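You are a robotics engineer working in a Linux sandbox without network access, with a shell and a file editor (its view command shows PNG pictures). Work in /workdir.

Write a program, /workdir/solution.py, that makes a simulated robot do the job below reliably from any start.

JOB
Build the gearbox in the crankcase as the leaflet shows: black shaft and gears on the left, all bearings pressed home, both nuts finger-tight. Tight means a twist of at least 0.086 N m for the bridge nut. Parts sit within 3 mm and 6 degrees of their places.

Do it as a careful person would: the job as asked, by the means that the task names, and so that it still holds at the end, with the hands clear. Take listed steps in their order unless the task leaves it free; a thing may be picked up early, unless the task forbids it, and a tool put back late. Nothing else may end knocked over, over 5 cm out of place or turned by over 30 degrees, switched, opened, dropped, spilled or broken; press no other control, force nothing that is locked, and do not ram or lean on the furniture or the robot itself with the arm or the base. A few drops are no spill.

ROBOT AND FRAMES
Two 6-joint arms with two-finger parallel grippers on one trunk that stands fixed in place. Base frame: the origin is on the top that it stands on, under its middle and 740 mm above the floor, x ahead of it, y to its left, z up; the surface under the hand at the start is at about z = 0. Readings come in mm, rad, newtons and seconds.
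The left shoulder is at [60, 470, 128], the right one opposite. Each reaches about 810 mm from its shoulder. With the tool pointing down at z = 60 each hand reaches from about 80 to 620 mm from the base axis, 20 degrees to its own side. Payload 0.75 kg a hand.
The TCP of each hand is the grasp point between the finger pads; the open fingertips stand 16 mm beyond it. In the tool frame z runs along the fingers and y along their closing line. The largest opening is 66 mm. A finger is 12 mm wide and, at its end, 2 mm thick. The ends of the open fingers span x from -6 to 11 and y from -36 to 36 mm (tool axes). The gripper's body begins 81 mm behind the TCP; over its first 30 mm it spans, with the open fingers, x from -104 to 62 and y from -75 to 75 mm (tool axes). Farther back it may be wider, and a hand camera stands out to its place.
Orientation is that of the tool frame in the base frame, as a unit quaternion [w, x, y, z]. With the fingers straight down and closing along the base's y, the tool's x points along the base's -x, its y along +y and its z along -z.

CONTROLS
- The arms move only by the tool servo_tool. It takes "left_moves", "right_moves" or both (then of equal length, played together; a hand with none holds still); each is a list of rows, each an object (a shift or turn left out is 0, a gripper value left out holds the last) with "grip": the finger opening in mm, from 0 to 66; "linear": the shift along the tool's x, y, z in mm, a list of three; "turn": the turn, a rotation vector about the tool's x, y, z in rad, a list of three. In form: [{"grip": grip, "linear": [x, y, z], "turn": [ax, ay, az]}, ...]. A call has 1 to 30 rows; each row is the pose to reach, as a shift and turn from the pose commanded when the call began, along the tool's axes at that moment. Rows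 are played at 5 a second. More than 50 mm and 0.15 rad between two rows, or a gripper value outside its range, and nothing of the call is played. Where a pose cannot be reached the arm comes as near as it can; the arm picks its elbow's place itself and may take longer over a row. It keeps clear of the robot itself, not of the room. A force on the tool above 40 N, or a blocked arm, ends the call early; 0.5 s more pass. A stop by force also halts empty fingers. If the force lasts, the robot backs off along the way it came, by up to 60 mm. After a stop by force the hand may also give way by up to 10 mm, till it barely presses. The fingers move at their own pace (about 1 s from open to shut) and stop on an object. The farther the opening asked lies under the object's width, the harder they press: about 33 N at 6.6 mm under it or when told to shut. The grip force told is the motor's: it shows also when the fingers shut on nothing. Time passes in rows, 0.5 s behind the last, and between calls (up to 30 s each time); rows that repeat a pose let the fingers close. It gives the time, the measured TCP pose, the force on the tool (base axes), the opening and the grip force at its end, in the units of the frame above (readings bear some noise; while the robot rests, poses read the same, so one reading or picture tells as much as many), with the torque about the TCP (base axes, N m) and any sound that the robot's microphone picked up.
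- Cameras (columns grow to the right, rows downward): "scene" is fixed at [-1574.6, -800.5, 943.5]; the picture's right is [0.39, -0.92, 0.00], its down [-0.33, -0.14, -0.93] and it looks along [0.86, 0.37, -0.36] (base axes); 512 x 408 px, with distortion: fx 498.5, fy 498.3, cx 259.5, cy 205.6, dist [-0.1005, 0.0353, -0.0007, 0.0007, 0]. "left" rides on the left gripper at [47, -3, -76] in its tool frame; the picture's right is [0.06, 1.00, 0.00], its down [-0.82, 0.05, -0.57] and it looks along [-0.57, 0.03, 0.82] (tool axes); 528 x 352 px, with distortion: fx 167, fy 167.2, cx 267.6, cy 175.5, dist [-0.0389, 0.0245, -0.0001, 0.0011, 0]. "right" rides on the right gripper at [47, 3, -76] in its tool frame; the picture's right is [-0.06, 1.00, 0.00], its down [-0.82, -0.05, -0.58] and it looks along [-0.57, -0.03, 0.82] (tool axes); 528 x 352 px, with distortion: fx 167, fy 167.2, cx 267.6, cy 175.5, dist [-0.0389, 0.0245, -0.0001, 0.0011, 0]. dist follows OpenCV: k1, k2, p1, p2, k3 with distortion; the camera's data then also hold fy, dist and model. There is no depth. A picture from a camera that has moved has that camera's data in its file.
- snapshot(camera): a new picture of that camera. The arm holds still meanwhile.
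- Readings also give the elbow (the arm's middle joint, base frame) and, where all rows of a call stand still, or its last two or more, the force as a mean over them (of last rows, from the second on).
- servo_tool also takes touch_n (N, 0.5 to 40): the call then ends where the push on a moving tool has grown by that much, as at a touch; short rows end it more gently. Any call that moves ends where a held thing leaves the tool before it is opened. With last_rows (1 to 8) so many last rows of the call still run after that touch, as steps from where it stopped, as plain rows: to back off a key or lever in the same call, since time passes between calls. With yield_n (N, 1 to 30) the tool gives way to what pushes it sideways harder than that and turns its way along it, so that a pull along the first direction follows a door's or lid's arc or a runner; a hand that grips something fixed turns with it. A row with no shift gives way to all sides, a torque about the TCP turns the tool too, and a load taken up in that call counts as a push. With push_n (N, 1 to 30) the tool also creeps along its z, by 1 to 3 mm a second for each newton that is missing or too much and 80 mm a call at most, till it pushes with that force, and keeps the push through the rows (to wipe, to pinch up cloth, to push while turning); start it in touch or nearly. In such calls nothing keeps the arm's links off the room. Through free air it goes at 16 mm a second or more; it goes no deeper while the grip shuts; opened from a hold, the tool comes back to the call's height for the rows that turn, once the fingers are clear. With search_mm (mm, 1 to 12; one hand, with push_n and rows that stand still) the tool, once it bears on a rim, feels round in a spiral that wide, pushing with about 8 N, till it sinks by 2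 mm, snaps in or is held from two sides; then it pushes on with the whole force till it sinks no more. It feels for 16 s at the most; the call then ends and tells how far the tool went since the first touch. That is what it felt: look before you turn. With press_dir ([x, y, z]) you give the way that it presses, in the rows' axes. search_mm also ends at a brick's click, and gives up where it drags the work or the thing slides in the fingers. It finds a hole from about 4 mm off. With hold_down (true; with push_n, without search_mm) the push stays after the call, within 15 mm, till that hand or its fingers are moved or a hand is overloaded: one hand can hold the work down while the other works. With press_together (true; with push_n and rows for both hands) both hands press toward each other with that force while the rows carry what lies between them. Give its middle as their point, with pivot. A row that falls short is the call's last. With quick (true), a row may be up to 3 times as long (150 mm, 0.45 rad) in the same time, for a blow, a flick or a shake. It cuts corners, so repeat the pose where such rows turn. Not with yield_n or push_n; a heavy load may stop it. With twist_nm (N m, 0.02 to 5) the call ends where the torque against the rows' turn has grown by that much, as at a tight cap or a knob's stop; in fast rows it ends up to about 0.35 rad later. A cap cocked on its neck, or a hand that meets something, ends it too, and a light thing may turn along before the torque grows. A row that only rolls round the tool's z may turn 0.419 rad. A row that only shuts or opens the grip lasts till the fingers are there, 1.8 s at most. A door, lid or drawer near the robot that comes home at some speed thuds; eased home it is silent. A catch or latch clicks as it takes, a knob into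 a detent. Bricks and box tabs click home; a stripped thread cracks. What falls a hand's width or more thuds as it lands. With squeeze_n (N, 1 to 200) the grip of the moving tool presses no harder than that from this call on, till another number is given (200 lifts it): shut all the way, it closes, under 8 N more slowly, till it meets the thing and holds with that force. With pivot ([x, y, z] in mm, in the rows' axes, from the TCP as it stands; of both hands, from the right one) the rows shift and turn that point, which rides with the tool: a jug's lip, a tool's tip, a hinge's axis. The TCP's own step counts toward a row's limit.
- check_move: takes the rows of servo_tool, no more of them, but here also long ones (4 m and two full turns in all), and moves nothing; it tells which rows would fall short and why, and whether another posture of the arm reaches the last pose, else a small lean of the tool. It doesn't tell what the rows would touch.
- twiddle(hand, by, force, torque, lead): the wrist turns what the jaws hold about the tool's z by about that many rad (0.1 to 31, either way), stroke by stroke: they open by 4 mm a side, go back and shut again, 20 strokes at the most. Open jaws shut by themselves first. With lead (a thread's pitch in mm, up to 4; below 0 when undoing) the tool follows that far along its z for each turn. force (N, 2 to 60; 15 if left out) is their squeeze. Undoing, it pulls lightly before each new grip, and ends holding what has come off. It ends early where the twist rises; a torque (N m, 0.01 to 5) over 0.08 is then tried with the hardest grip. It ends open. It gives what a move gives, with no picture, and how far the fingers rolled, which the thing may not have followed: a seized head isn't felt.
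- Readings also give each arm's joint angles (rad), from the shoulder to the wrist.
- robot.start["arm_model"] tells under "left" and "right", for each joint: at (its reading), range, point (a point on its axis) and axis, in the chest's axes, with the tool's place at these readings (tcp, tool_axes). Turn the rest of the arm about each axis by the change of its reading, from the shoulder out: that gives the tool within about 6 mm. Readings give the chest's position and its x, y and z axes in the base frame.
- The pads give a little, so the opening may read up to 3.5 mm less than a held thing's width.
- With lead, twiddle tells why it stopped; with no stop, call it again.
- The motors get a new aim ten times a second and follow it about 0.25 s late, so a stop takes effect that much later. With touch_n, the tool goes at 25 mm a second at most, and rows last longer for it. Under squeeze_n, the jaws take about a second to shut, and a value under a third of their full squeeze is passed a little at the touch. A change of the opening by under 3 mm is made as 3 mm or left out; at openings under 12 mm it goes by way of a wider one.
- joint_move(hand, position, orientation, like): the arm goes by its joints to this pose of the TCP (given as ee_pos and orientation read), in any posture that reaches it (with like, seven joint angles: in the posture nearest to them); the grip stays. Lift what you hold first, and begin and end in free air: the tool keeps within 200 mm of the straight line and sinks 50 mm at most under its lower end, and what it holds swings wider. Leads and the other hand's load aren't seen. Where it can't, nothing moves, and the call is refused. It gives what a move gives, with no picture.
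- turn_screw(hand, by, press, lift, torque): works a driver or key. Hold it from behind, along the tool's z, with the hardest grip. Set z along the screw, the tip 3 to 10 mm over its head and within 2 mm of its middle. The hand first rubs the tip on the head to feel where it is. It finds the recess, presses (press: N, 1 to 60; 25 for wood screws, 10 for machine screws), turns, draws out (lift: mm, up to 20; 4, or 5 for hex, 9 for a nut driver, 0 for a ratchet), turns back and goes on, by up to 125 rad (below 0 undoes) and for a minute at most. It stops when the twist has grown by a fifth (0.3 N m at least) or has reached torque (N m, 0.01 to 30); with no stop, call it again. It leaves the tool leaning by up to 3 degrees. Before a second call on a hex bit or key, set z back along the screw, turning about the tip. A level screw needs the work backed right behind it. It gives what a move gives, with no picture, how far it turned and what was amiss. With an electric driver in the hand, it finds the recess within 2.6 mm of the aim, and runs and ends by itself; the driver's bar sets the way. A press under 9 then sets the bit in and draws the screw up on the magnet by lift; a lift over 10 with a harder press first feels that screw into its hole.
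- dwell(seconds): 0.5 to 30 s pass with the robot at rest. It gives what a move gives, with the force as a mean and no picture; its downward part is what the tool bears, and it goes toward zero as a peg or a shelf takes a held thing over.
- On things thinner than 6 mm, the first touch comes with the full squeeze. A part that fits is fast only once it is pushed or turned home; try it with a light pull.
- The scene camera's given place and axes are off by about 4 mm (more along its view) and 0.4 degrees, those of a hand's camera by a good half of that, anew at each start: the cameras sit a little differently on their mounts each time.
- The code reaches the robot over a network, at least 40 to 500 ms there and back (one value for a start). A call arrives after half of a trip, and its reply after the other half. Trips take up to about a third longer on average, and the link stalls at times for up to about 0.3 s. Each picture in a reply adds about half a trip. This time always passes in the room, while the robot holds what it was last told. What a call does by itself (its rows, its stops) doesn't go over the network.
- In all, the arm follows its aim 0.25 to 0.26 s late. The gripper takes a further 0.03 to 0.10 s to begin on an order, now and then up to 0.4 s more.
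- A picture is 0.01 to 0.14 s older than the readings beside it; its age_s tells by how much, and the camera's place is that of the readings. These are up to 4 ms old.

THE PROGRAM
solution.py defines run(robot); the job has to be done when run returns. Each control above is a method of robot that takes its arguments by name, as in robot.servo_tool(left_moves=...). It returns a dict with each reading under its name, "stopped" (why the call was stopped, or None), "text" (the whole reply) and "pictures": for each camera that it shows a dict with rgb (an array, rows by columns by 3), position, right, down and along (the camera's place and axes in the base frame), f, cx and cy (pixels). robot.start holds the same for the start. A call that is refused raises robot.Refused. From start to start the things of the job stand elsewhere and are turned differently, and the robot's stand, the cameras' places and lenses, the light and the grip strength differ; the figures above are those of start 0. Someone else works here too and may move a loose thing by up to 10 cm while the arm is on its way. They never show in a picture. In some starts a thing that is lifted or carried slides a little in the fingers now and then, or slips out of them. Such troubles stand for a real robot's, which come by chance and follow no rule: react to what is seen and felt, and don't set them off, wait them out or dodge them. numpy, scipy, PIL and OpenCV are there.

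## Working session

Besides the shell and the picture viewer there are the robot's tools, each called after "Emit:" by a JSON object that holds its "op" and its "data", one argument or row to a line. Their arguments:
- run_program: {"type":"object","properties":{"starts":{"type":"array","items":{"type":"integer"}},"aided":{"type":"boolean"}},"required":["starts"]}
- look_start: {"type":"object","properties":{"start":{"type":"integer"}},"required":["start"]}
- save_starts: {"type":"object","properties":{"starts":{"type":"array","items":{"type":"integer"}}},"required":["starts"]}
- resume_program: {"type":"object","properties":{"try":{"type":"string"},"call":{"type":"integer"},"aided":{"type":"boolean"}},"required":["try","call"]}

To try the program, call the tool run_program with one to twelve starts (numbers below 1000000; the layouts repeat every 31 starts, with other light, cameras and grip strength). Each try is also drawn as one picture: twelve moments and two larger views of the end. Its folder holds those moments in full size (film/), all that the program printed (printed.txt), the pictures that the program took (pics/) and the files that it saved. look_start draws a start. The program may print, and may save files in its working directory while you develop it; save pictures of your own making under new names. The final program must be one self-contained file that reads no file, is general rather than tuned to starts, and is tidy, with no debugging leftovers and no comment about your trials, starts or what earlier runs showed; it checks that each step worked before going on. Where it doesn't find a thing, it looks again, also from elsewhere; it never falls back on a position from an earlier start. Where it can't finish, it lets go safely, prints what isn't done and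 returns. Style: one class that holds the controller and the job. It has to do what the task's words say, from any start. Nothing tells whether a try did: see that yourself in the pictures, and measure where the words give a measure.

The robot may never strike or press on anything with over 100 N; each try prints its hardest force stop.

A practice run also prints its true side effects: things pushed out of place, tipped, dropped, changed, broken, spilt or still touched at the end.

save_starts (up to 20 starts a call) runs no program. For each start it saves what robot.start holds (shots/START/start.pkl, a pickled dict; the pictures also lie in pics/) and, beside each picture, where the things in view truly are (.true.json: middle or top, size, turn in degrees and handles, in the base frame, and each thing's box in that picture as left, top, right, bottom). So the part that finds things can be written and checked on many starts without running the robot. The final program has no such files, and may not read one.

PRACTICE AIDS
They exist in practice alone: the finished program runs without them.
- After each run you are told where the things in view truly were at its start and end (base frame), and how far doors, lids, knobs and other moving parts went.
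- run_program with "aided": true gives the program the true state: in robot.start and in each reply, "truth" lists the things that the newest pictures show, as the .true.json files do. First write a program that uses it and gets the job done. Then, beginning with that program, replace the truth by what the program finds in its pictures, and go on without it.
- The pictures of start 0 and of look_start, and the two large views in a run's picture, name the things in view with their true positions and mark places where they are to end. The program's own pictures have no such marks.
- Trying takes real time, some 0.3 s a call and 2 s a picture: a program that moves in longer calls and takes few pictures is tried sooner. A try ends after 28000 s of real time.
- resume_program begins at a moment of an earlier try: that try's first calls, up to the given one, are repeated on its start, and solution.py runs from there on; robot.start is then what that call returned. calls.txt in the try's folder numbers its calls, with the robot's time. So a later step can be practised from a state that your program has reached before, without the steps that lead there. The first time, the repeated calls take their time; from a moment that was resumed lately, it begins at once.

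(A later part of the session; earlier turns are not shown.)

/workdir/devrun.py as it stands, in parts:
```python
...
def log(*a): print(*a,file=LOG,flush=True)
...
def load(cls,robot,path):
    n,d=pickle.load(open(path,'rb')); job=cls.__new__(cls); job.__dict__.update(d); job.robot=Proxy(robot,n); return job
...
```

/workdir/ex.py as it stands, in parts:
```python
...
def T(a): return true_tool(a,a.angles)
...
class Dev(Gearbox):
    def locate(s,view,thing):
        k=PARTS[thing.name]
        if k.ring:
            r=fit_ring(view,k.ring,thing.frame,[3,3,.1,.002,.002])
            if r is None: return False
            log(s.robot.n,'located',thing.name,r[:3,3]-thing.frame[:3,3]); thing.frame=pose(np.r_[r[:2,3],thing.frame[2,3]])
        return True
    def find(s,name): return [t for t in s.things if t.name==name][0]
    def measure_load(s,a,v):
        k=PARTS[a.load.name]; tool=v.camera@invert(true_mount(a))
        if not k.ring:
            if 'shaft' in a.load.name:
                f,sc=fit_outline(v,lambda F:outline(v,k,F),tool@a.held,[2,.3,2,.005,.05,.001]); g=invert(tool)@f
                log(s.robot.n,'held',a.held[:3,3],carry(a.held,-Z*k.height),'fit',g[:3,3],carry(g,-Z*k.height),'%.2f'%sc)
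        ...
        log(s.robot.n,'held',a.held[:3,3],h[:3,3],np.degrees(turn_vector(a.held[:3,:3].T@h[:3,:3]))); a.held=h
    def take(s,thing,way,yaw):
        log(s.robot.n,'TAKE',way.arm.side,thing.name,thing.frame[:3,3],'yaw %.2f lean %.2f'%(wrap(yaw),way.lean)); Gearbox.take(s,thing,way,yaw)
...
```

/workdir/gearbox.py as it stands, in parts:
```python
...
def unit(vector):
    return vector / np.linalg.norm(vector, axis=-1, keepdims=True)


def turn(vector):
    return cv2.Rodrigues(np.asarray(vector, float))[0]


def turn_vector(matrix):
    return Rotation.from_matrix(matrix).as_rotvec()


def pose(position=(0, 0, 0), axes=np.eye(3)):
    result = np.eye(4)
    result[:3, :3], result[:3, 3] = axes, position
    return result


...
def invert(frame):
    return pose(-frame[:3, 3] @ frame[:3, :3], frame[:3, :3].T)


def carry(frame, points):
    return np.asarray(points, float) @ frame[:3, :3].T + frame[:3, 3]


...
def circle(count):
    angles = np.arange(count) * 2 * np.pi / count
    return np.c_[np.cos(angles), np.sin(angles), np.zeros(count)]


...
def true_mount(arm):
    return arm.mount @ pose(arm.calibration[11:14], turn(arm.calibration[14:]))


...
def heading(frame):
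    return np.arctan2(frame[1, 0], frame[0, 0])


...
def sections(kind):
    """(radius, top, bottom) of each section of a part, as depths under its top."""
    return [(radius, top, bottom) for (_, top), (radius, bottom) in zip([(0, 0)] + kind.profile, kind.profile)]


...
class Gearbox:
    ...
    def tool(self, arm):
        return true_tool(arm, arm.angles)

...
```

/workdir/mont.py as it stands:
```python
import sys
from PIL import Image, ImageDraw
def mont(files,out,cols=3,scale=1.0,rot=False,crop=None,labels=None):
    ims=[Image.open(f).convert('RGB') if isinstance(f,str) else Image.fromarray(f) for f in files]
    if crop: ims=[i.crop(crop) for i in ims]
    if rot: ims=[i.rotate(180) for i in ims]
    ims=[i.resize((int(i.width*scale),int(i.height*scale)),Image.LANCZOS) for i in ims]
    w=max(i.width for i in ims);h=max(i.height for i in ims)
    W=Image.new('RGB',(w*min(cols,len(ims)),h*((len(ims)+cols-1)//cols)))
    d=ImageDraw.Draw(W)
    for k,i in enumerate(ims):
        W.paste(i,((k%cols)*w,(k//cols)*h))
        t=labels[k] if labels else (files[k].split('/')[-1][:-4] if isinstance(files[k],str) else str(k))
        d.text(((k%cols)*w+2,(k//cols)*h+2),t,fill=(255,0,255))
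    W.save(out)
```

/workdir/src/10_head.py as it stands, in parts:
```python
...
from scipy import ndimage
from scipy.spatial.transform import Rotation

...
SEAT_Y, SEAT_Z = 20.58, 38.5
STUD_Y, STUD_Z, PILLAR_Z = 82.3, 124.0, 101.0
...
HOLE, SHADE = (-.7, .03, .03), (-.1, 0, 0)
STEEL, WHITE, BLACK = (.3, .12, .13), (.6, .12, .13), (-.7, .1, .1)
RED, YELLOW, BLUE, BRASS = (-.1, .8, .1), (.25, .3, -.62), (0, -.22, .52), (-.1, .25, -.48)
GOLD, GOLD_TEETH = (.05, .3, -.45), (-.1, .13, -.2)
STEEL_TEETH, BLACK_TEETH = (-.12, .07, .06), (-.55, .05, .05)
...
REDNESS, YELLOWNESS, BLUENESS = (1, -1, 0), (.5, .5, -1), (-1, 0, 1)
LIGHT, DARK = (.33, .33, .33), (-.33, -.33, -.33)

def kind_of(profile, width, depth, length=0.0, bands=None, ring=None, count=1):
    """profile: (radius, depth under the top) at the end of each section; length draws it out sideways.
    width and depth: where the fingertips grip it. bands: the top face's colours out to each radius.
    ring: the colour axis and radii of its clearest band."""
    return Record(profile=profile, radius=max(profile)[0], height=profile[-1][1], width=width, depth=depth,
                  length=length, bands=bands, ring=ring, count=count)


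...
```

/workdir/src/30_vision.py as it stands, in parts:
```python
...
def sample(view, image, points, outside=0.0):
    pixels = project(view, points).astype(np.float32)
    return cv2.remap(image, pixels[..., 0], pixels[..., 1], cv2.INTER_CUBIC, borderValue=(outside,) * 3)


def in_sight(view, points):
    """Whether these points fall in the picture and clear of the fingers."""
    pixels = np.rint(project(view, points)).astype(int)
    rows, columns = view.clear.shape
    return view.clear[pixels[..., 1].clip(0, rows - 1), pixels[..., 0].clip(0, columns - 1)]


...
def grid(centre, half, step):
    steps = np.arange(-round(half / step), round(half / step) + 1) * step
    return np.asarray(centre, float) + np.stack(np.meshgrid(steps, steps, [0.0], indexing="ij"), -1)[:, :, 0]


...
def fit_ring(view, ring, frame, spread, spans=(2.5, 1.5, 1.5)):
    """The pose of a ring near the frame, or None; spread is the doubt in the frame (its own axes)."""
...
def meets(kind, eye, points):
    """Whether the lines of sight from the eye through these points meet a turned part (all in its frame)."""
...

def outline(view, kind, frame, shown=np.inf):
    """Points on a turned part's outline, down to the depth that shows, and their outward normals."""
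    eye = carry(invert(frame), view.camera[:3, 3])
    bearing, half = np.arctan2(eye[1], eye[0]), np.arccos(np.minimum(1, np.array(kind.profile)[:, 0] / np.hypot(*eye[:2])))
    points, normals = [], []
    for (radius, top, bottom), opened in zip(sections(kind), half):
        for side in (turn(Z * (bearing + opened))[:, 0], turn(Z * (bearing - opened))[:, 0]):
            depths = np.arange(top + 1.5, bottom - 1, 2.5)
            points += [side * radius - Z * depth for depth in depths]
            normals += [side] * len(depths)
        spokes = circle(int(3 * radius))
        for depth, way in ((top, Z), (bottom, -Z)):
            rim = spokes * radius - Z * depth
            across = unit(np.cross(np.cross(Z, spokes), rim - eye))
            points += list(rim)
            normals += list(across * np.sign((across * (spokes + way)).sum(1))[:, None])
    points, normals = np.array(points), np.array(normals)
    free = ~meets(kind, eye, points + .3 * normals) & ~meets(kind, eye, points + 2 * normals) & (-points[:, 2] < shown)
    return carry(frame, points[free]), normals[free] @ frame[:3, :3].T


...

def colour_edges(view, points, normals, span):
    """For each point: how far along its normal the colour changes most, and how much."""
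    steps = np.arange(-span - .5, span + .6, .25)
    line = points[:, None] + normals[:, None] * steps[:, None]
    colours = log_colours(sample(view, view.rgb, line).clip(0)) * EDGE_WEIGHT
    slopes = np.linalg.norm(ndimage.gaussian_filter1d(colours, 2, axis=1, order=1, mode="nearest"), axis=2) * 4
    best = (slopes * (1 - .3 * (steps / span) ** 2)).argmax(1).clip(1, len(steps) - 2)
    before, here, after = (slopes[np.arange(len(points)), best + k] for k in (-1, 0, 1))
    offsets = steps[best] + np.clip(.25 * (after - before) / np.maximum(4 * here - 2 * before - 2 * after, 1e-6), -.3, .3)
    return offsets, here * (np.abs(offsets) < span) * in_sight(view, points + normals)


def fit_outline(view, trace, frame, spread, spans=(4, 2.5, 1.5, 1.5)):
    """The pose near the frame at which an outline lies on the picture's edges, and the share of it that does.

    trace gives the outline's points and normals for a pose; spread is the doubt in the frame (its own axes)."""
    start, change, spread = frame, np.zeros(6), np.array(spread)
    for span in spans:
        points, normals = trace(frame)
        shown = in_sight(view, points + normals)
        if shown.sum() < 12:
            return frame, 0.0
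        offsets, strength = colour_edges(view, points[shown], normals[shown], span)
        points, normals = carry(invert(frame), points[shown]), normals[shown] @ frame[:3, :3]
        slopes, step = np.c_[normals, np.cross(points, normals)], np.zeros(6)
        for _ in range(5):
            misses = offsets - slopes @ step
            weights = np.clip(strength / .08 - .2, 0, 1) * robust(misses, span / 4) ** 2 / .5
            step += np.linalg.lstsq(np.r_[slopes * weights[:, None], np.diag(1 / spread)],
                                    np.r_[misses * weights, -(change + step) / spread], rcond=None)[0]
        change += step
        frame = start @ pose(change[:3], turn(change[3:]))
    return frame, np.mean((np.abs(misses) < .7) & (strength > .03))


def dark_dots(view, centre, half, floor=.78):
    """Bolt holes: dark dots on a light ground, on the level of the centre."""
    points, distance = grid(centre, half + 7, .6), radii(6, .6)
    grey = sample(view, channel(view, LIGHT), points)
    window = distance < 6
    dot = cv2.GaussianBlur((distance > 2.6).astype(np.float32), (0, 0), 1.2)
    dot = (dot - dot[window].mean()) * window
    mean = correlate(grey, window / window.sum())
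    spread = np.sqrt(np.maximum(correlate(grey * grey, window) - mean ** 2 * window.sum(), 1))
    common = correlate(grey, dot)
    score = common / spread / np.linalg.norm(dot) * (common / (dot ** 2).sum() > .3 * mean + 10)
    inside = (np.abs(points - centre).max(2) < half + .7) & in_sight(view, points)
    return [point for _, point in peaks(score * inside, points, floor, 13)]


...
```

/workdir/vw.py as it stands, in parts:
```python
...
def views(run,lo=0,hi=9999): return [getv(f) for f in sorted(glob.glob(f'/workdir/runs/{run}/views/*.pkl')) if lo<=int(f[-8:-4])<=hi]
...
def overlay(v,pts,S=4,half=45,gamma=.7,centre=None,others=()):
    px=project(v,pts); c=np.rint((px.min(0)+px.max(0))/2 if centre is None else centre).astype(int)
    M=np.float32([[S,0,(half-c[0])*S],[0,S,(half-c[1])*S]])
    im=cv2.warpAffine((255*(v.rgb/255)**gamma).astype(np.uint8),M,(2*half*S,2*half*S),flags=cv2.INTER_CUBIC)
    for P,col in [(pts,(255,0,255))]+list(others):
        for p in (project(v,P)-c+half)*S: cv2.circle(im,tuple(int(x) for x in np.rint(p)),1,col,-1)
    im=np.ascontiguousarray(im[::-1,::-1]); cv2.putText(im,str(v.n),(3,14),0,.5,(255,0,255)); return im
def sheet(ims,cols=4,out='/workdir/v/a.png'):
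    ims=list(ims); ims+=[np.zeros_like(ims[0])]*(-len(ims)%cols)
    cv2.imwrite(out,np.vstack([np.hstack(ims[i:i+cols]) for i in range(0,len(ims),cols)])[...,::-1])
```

```bash
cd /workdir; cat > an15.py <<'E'
from vw import *
vs=views('036_start14'); case=vs[0].case; m=lambda x,y,z:carry(case,(x-276.2,y+150.1,z))
print([(t['name'],t['size']) for v in vs[:3] for t in v.truth if 'brid' in t['name'] or 'spro' in t['name']][:4])
F=pose(m(157,-640,10),turn(Z*(np.radians(161)+heading(case))))
def ortho(v,F,hx,hy,S):
    P=np.stack(np.meshgrid(np.arange(-hx,hx,1/S),np.arange(hy,-hy,-1/S),[0.]),-1)[:,:,0]
    return (255*(sample(v,v.rgb,carry(F,P)).clip(0,255)/255)**1.0).astype(np.uint8)
a=ortho(vs[1],F,110,30,6); 
for x in range(-100,101,10): cv2.line(a,((x+110)*6,0),((x+110)*6,8),(255,0,255),1)
ims=[overlay(vs[i],m(*p)[None],half=h,S=int(165/h),gamma=.6) for i,p,h in ((2,(407,-417,8),55),(4,(385,-333,5),15),(8,(407,-417,8),55),(9,(385,-333,5),15))]
cv2.imwrite('v/a.png',np.vstack([a,np.hstack(ims),np.hstack([np.ascontiguousarray(vs[0].img[::-1,::-1]),np.ascontiguousarray(vs[1].img[::-1,::-1]),np.zeros((352,264,3),np.uint8)])])[...,::-1])
E
python3 an15.py
```

```text
[('bearing bridge', [186.0, 41.0, 10.0]), ('bridge nut', [17.0, 17.0, 10.0]), ('bearing bridge', [186.0, 41.0, 10.0]), ('bridge nut', [17.0, 17.0, 10.0])]
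```

View /workdir/v/a.png

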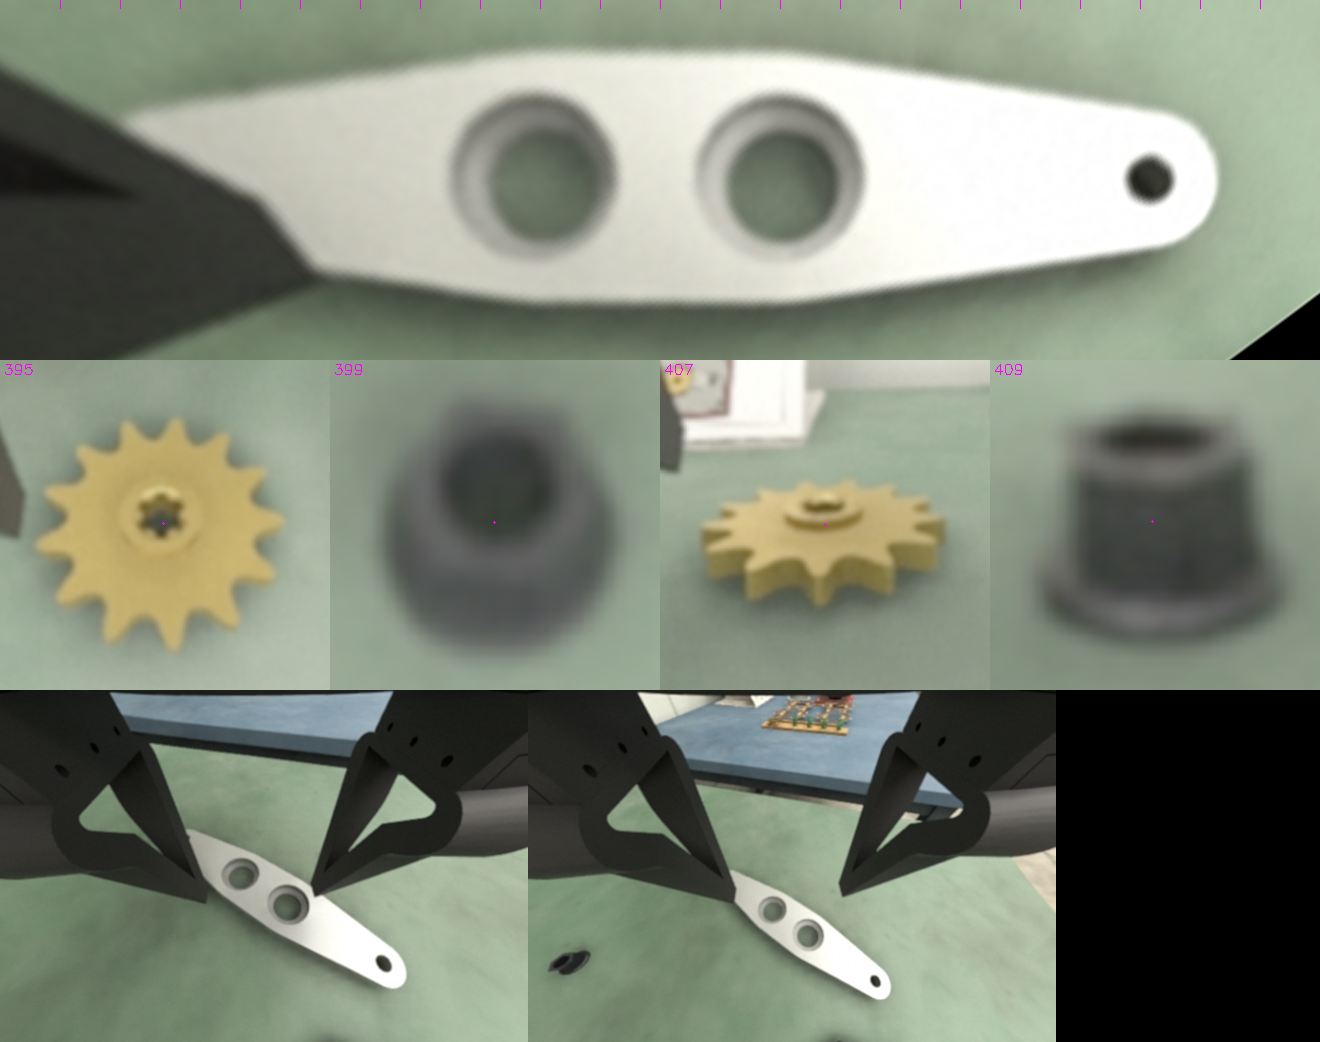

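```bash
cd /workdir; cat > an16.py <<'E'
from vw import *
vs=views('036_start14'); case=vs[0].case; m=lambda x,y,z:carry(case,(x-276.2,y+150.1,z))
v=vs[2]; ims=[]
for z in (8,):
    P=grid(m(407,-417,z),34,.125); im=sample(v,v.rgb,P).clip(0,255).astype(np.uint8).copy()
    for r in (10,23,26,29.5): cv2.circle(im,(272,272),int(r*8),(255,0,255),1)
    ims.append(im)
for v,p,L,w in ((vs[8],(407,-417,0),26,34),(vs[9],(385,-333,0),26,12)):
    base=m(*p); side=unit(np.cross(Z,base-v.camera[:3,3])); S=272/w
    h=np.arange(545)/-S+272/S+5; x=np.arange(545)/S-w
    im=(255*(sample(v,v.rgb,base+h[:,None,None]*Z+x[None,:,None]*side).clip(0,255)/255)**.7).astype(np.uint8).copy()
    for k in range(0,13,2): y=int((272/S+5-k)*S); cv2.line(im,(0,y),(545,y),(255,0,255),1) if k in (0,8,10,12) else cv2.line(im,(0,y),(30,y),(255,0,255),1)
    for k in range(-8,9,2): cv2.line(im,(int((k+w)*S),0),(int((k+w)*S),12),(255,0,255),1)
    ims.append(im)
cv2.imwrite('v/a.png',np.hstack(ims)[...,::-1])
E
python3 an16.py
```

```text
(no output)
```

View /workdir/v/a.png

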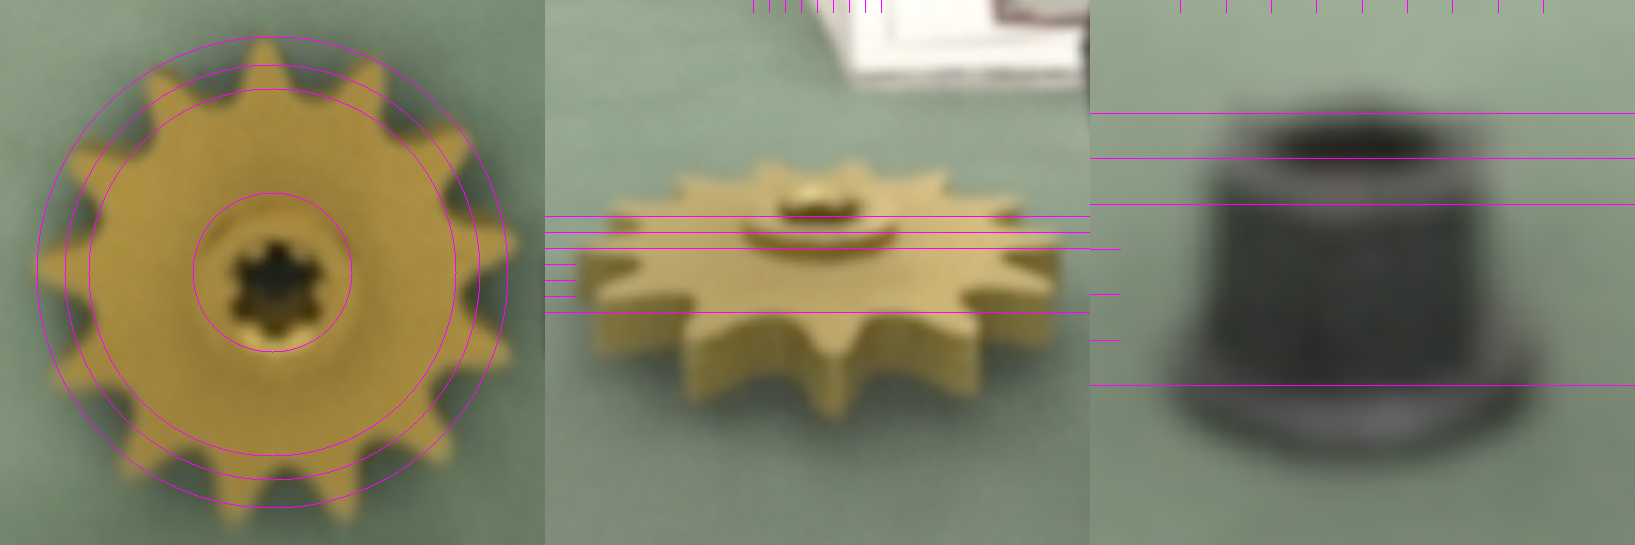

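```bash
cd /workdir; python3 - <<'E'
s=open('src/10_head.py').read()
a=s.index('\n\ndef kind_of(')
open('src/10_head.py','w').write(s[:a]+'\n\n')
open('src/22_parts.py','w').write('''

def loop(corners, step):
    """Points at even steps round an anticlockwise polygon, and their outward normals."""
    corners = np.r_[corners, corners[:1]]
    along = np.r_[0, np.cumsum(np.linalg.norm(np.diff(corners, axis=0), axis=1))]
    marks = np.linspace(0, along[-1], int(along[-1] / step), endpoint=False) + step / 2
    before, after = (np.array([np.interp(marks + lead, along, axis) for axis in corners.T]).T for lead in (-.2, .2))
    return np.c_[(before + after) / 2, np.cross(unit(after - before), Z)]


def bridge_face():
    rims = np.vstack([circle(48) * radius + X * side * x for x, radius in ((SEAT_Y, 20.7), (STUD_Y, 11)) for side in (1, -1)])
    holes = [circle(48) * radius + X * side * x for x, radius in ((SEAT_Y, 14), (STUD_Y, 4.1)) for side in (1, -1)]
    return np.vstack([loop(rims[ConvexHull(rims[:, :2]).vertices], 5)] + [loop(hole, 2.5) for hole in holes])


def sprocket_face():
    angles = np.arange(260) * 2 * np.pi / 260
    return loop(circle(260) * (23.3 + 6.7 * (1 - np.abs(np.sin(6.5 * angles))) ** 1.2)[:, None] - 2.5 * Z, 2.3)


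def kind_of(profile, width, depth, count=1, length=0.0, bands=None, ring=None, bore=0.0, face=None, wall=0.0):
    """profile: (radius, depth under the top) at the end of each section; length draws it out sideways.
    width and depth: where the fingertips grip it. bands: the top face's colours out to each radius.
    ring: the colour axis and radii of its clearest band. face: a plate's outline, and wall: its thickness."""
    return Record(profile=profile, radius=max(profile)[0], height=profile[-1][1], width=width, depth=depth, count=count,
                  length=length, bands=bands, ring=ring, bore=bore, face=face, wall=wall)


def bearing(radius, height, depth, seal, axis, inner, outer):
    return kind_of([(radius, height)], 2 * radius, depth, 2, ring=(axis, inner, outer),
                   bands=[(5.8, HOLE), (inner, STEEL), (outer, seal), (radius, STEEL)])


def gear(radius, body, paint, axis, inner, outer):
    bands = [(8.6, HOLE), (inner, body), (outer, paint), (radius, BLACK_TEETH if body == BLACK else STEEL_TEETH)]
    return kind_of([(radius, 12)], 2 * radius, 8, bands=bands, ring=(axis, 8.6 if paint == WHITE else inner, outer))


PARTS = {
    "large bearing": bearing(16, 10, 5.5, BLACK, DARK, 9.6, 13.23),
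    "small bearing": bearing(14, 8, 4.5, RED, REDNESS, 8.09, 12.35),
    "white gear": gear(30.5, STEEL, WHITE, LIGHT, 21.6, 26.18),
    "red silver gear": gear(27, STEEL, RED, REDNESS, 18.11, 22.68),
    "red black gear": gear(17.3, BLACK, RED, REDNESS, 10.25, 13.43),
    "yellow silver gear": gear(24.5, STEEL, YELLOW, YELLOWNESS, 15.56, 19.78),
    "yellow black gear": gear(20, BLACK, YELLOW, YELLOWNESS, 10.89, 15.75),
    "blue silver gear": gear(21.7, STEEL, BLUE, BLUENESS, 13.08, 17.04),
    "blue black gear": gear(22.5, BLACK, BLUE, BLUENESS, 13.32, 18.45),
    "spacer": kind_of([(11.3, .6), (12, 7.4), (11.3, 8)], 24, 5, 2, bore=8.7, bands=[(8.3, (-.5, .03, 0)), (12.3, BRASS)]),
    "sprocket": kind_of([(10, 2.5), (29.8, 12)], 59, 8.5, face=sprocket_face(), wall=9.5,
                        bands=[(4.5, HOLE), (23, GOLD), (29.5, GOLD_TEETH)]),
    "nut": kind_of([(5.8, .7), (6.5, 8.2), (8.4, 10)], 12.5, 5.5, 2, bands=[(8.5, (-.9, .1, .13))]),
    "bridge": kind_of([(20.5, 10)], 41, 7, length=145, face=bridge_face()),
    "main shaft": kind_of([(5, .8), (6, 15), (7.5, 15.8), (8.5, 59.5), (13.5, 71.5), (10.5, 74.5), (6, 83)], 17, 28),
    "output shaft": kind_of([(4.3, 1.5), (5.8, 29), (7.5, 29.8), (8.5, 85.5), (10.5, 88.5), (6, 97)], 17, 42),
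    "board": kind_of([(22, 16)], 44, 0, length=84, wall=16,
                     face=loop(np.array([(60, 22, 0), (-60, 22, 0), (-60, -22, 0), (60, -22, 0)]), 4)),
}
''')
s=open('src/10_head.py').read()
s=s.replace('from scipy.spatial.transform','from scipy.spatial import ConvexHull\nfrom scipy.spatial.transform')
open('src/10_head.py','w').write(s)
s=open('src/30_vision.py').read()
a=s.index('def outline('); b=s.index('def colour_edges(')
s=s[:a]+'''def turned_outline(kind, eye):
    """Points on a turned part's outline as the eye sees it, and their outward normals (all in its frame)."""
    marks, bearing = [], np.arctan2(eye[1], eye[0])
    for radius, top, bottom in sections(kind):
        opened = np.arccos(min(1, radius / np.hypot(*eye[:2])))
        for side in (turn(Z * (bearing + opened))[:, 0], turn(Z * (bearing - opened))[:, 0]):
            marks += [np.r_[side * radius - Z * depth, side] for depth in np.arange(top + 1.5, bottom - 1, 2.5)]
        spokes = circle(int(3 * radius))
        for depth, way in ((top, Z), (bottom, -Z)):
            rim = spokes * radius - Z * depth
            across = unit(np.cross(np.cross(Z, spokes), rim - eye))
            marks += list(np.c_[rim, across * np.sign((across * (spokes + way)).sum(1))[:, None]])
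    marks = np.array(marks)
    return marks[~meets(kind, eye, marks[:, :3] + .3 * marks[:, 3:]) & ~meets(kind, eye, marks[:, :3] + 2 * marks[:, 3:])]


def bore_outline(kind, eye):
    """The same for what shows through its bore."""
    spokes, depths = np.tile(circle(24), (2, 1)), np.repeat([.4, kind.height - .4], 24)
    rim = spokes * kind.bore - Z * depths[:, None]
    rays = rim - .3 * spokes - eye
    other_end = eye + rays * ((depths - kind.height - eye[2]) / rays[:, 2])[:, None]
    return np.c_[rim, unit(np.cross(np.cross(Z, spokes), rays))][np.linalg.norm(other_end[:, :2], axis=1) < kind.bore]


def plate_outline(kind, eye):
    """The same for a plate: the foot of the walls that face the eye, and the top of the others."""
    normals = kind.face[:, 3:]
    points = kind.face[:, :3] - Z * kind.wall * (((eye - kind.face[:, :3]) * normals).sum(1) > 0)[:, None]
    return np.c_[points, unit(np.cross(np.cross(Z, normals), points - eye))]


def outline(view, kind, frame):
    eye = carry(invert(frame), view.camera[:3, 3])
    marks = turned_outline(kind, eye) if kind.face is None else plate_outline(kind, eye)
    if kind.bore:
        marks = np.r_[marks, bore_outline(kind, eye)]
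    return carry(frame, marks[:, :3]), marks[:, 3:] @ frame[:3, :3].T


'''+s[b:]
s=s.replace('''def fit_outline(view, trace, frame, spread, spans=(4, 2.5, 1.5, 1.5)):
    """The pose near the frame at which an outline lies on the picture's edges, and the share of it that does.

    trace gives the outline's points and normals for a pose; spread is the doubt in the frame (its own axes)."""''','''def fit_outline(view, kind, frame, spread, spans=(4, 2.5, 1.5, 1.5), floor=-1.0):
    """The pose near the frame at which a part's outline lies on the picture's edges, and the share that does.

    spread is the doubt in the frame (its own axes); what lies under the floor's height is hidden."""''')
s=s.replace('''        points, normals = trace(frame)
        shown = in_sight(view, points + normals)''','''        points, normals = outline(view, kind, frame)
        shown = in_sight(view, points) & (points[:, 2] > floor)''')
s=s.replace("* in_sight(view, points + normals)","")
s=s.replace("here * (np.abs(offsets) < span) \n","here * (np.abs(offsets) < span)\n")
a=s.index('def dark_dots(')
s=s[:a]+'''def measure(view, kind, frame, spread, floor=-1.0):
    """The pose of a part that is about in the frame's place, or None; spread is the doubt (its own axes)."""
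    if kind.ring:
        return fit_ring(view, kind.ring, frame, spread[:5])
    turns = np.arange(4) * np.pi / 26 if kind is PARTS["sprocket"] else [0]
    fits = [fit_outline(view, kind, frame @ pose(axes=turn(Z * angle)), spread, floor=floor) for angle in turns]
    found, share = max(fits, key=lambda fit: fit[1])
    return found if share > .45 else None


'''+s[a:]
open('src/30_vision.py','w').write(s)
s=open('ex.py').read()
a=s.index('    def locate('); b=s.index('    def take(')
s=s[:a]+'''    def locate(s,view,thing):
        k=PARTS[thing.name]; r=measure(view,k,thing.frame,[3,3,.1,.002,.002,.1],16 if thing.frame[2,3]>90 else -1)
        if r is None: return False
        log(s.robot.n,'located',thing.name,r[:3,3]-thing.frame[:3,3]); thing.frame=pose(np.r_[r[:2,3],thing.frame[2,3]],turn(Z*heading(r)))
        return True
    def find(s,name): return [t for t in s.things if t.name==name][0]
    def measure_load(s,a,v):
        k=PARTS[a.load.name]; tool=v.camera@invert(true_mount(a))
        r=measure(v,k,tool@a.held,[2,2,2,.05,.05,.03])
        if r is None: log(s.robot.n,'held: NOT SEEN'); return
        h=invert(tool)@r
        log(s.robot.n,'held',a.held[:3,3],h[:3,3],np.degrees(turn_vector(a.held[:3,:3].T@h[:3,:3]))); a.held=h
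'''+s[b:]
open('ex.py','w').write(s)
E
python3 build.py; cat > an13.py <<'E'
from vw import *
vs=views('036_start14'); case=vs[0].case; m=lambda x,y,z:carry(case,(x-276.2,y+150.1,z)); ims=[]
for i,name,f0,half in ((0,'bridge',pose(m(157,-640,10),turn(Z*(np.radians(161)+heading(case)))),120),(2,'sprocket',pose(m(407,-417,12)),60),(3,'sprocket',pose(m(407,-417,12)),45),(4,'nut',pose(m(385,-333,10)),20),(5,'nut',pose(m(385,-333,10)),20),(6,'nut',pose(m(326,-561,10)),20),(8,'sprocket',pose(m(407,-417,12)),60)):
    v=vs[i]; k=PARTS[name]; f=measure(v,k,f0,[3,3,.1,.002,.002,.1]); print(name,None if f is None else (f[:3,3]-f0[:3,3],np.degrees(heading(f)-heading(f0)),fit_outline(v,k,f,[3,3,.1,.002,.002,.1])[1]))
    ims.append(overlay(v,outline(v,k,f if f is not None else f0)[0],half=half,S=1 if half>90 else 180//half)); 
ims[0]=cv2.resize(ims[0],(360,360)); sheet(ims)
E
python3 an13.py
```

```text
bridge (array([ 0.72, -0.66,  0.01]), np.float64(-0.5284970887275304), np.float64(0.9574468085106383))
sprocket (array([1.62, 0.54, 0.  ]), np.float64(16.904969895483063), np.float64(0.8598130841121495))
sprocket (array([1.25, 0.17, 0.01]), np.float64(16.36884155335862), np.float64(0.7383177570093458))
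nut (array([ 1.18, -0.32, -0.  ]), np.float64(1.1377975471479803e-09), np.float64(0.7714285714285715))
nut (array([ 1.33, -0.65, -0.  ]), np.float64(1.095366453526805e-09), np.float64(0.6842105263157895))
nut (array([ 0.53,  0.04, -0.  ]), np.float64(2.062941273172326e-09), np.float64(0.7428571428571429))
sprocket (array([1.94, 0.62, 0.01]), np.float64(16.688296028931457), np.float64(0.5327102803738317))
```

View /workdir/v/a.png

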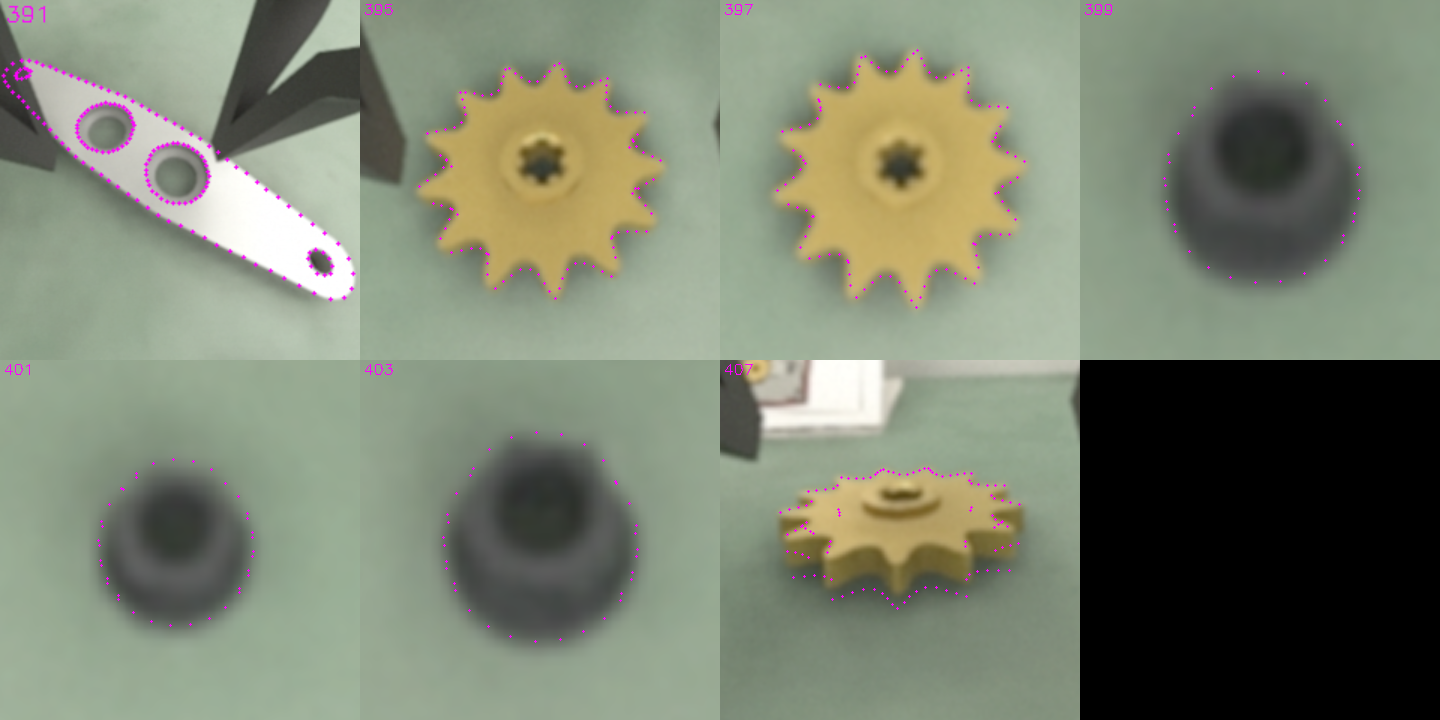

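```bash
cd /workdir; wc -l src/*.py ex.py devrun.py; ls runs | tail -12
```

```text
   59 src/10_head.py
  157 src/20_geometry.py
   60 src/22_parts.py
   57 src/25_solids.py
  363 src/30_vision.py
  113 src/40_motion.py
   77 src/45_routes.py
  120 src/50_survey.py
   81 src/55_planning.py
   88 src/60_handling.py
   21 src/65_fitting.py
   51 ex.py
   33 devrun.py
 1280 total
025_start14
026_start14
027_start14
028_start14
029_start14
030_start14
031_start14
032_start14
033_start14
034_start14
035_start14
036_start14
```

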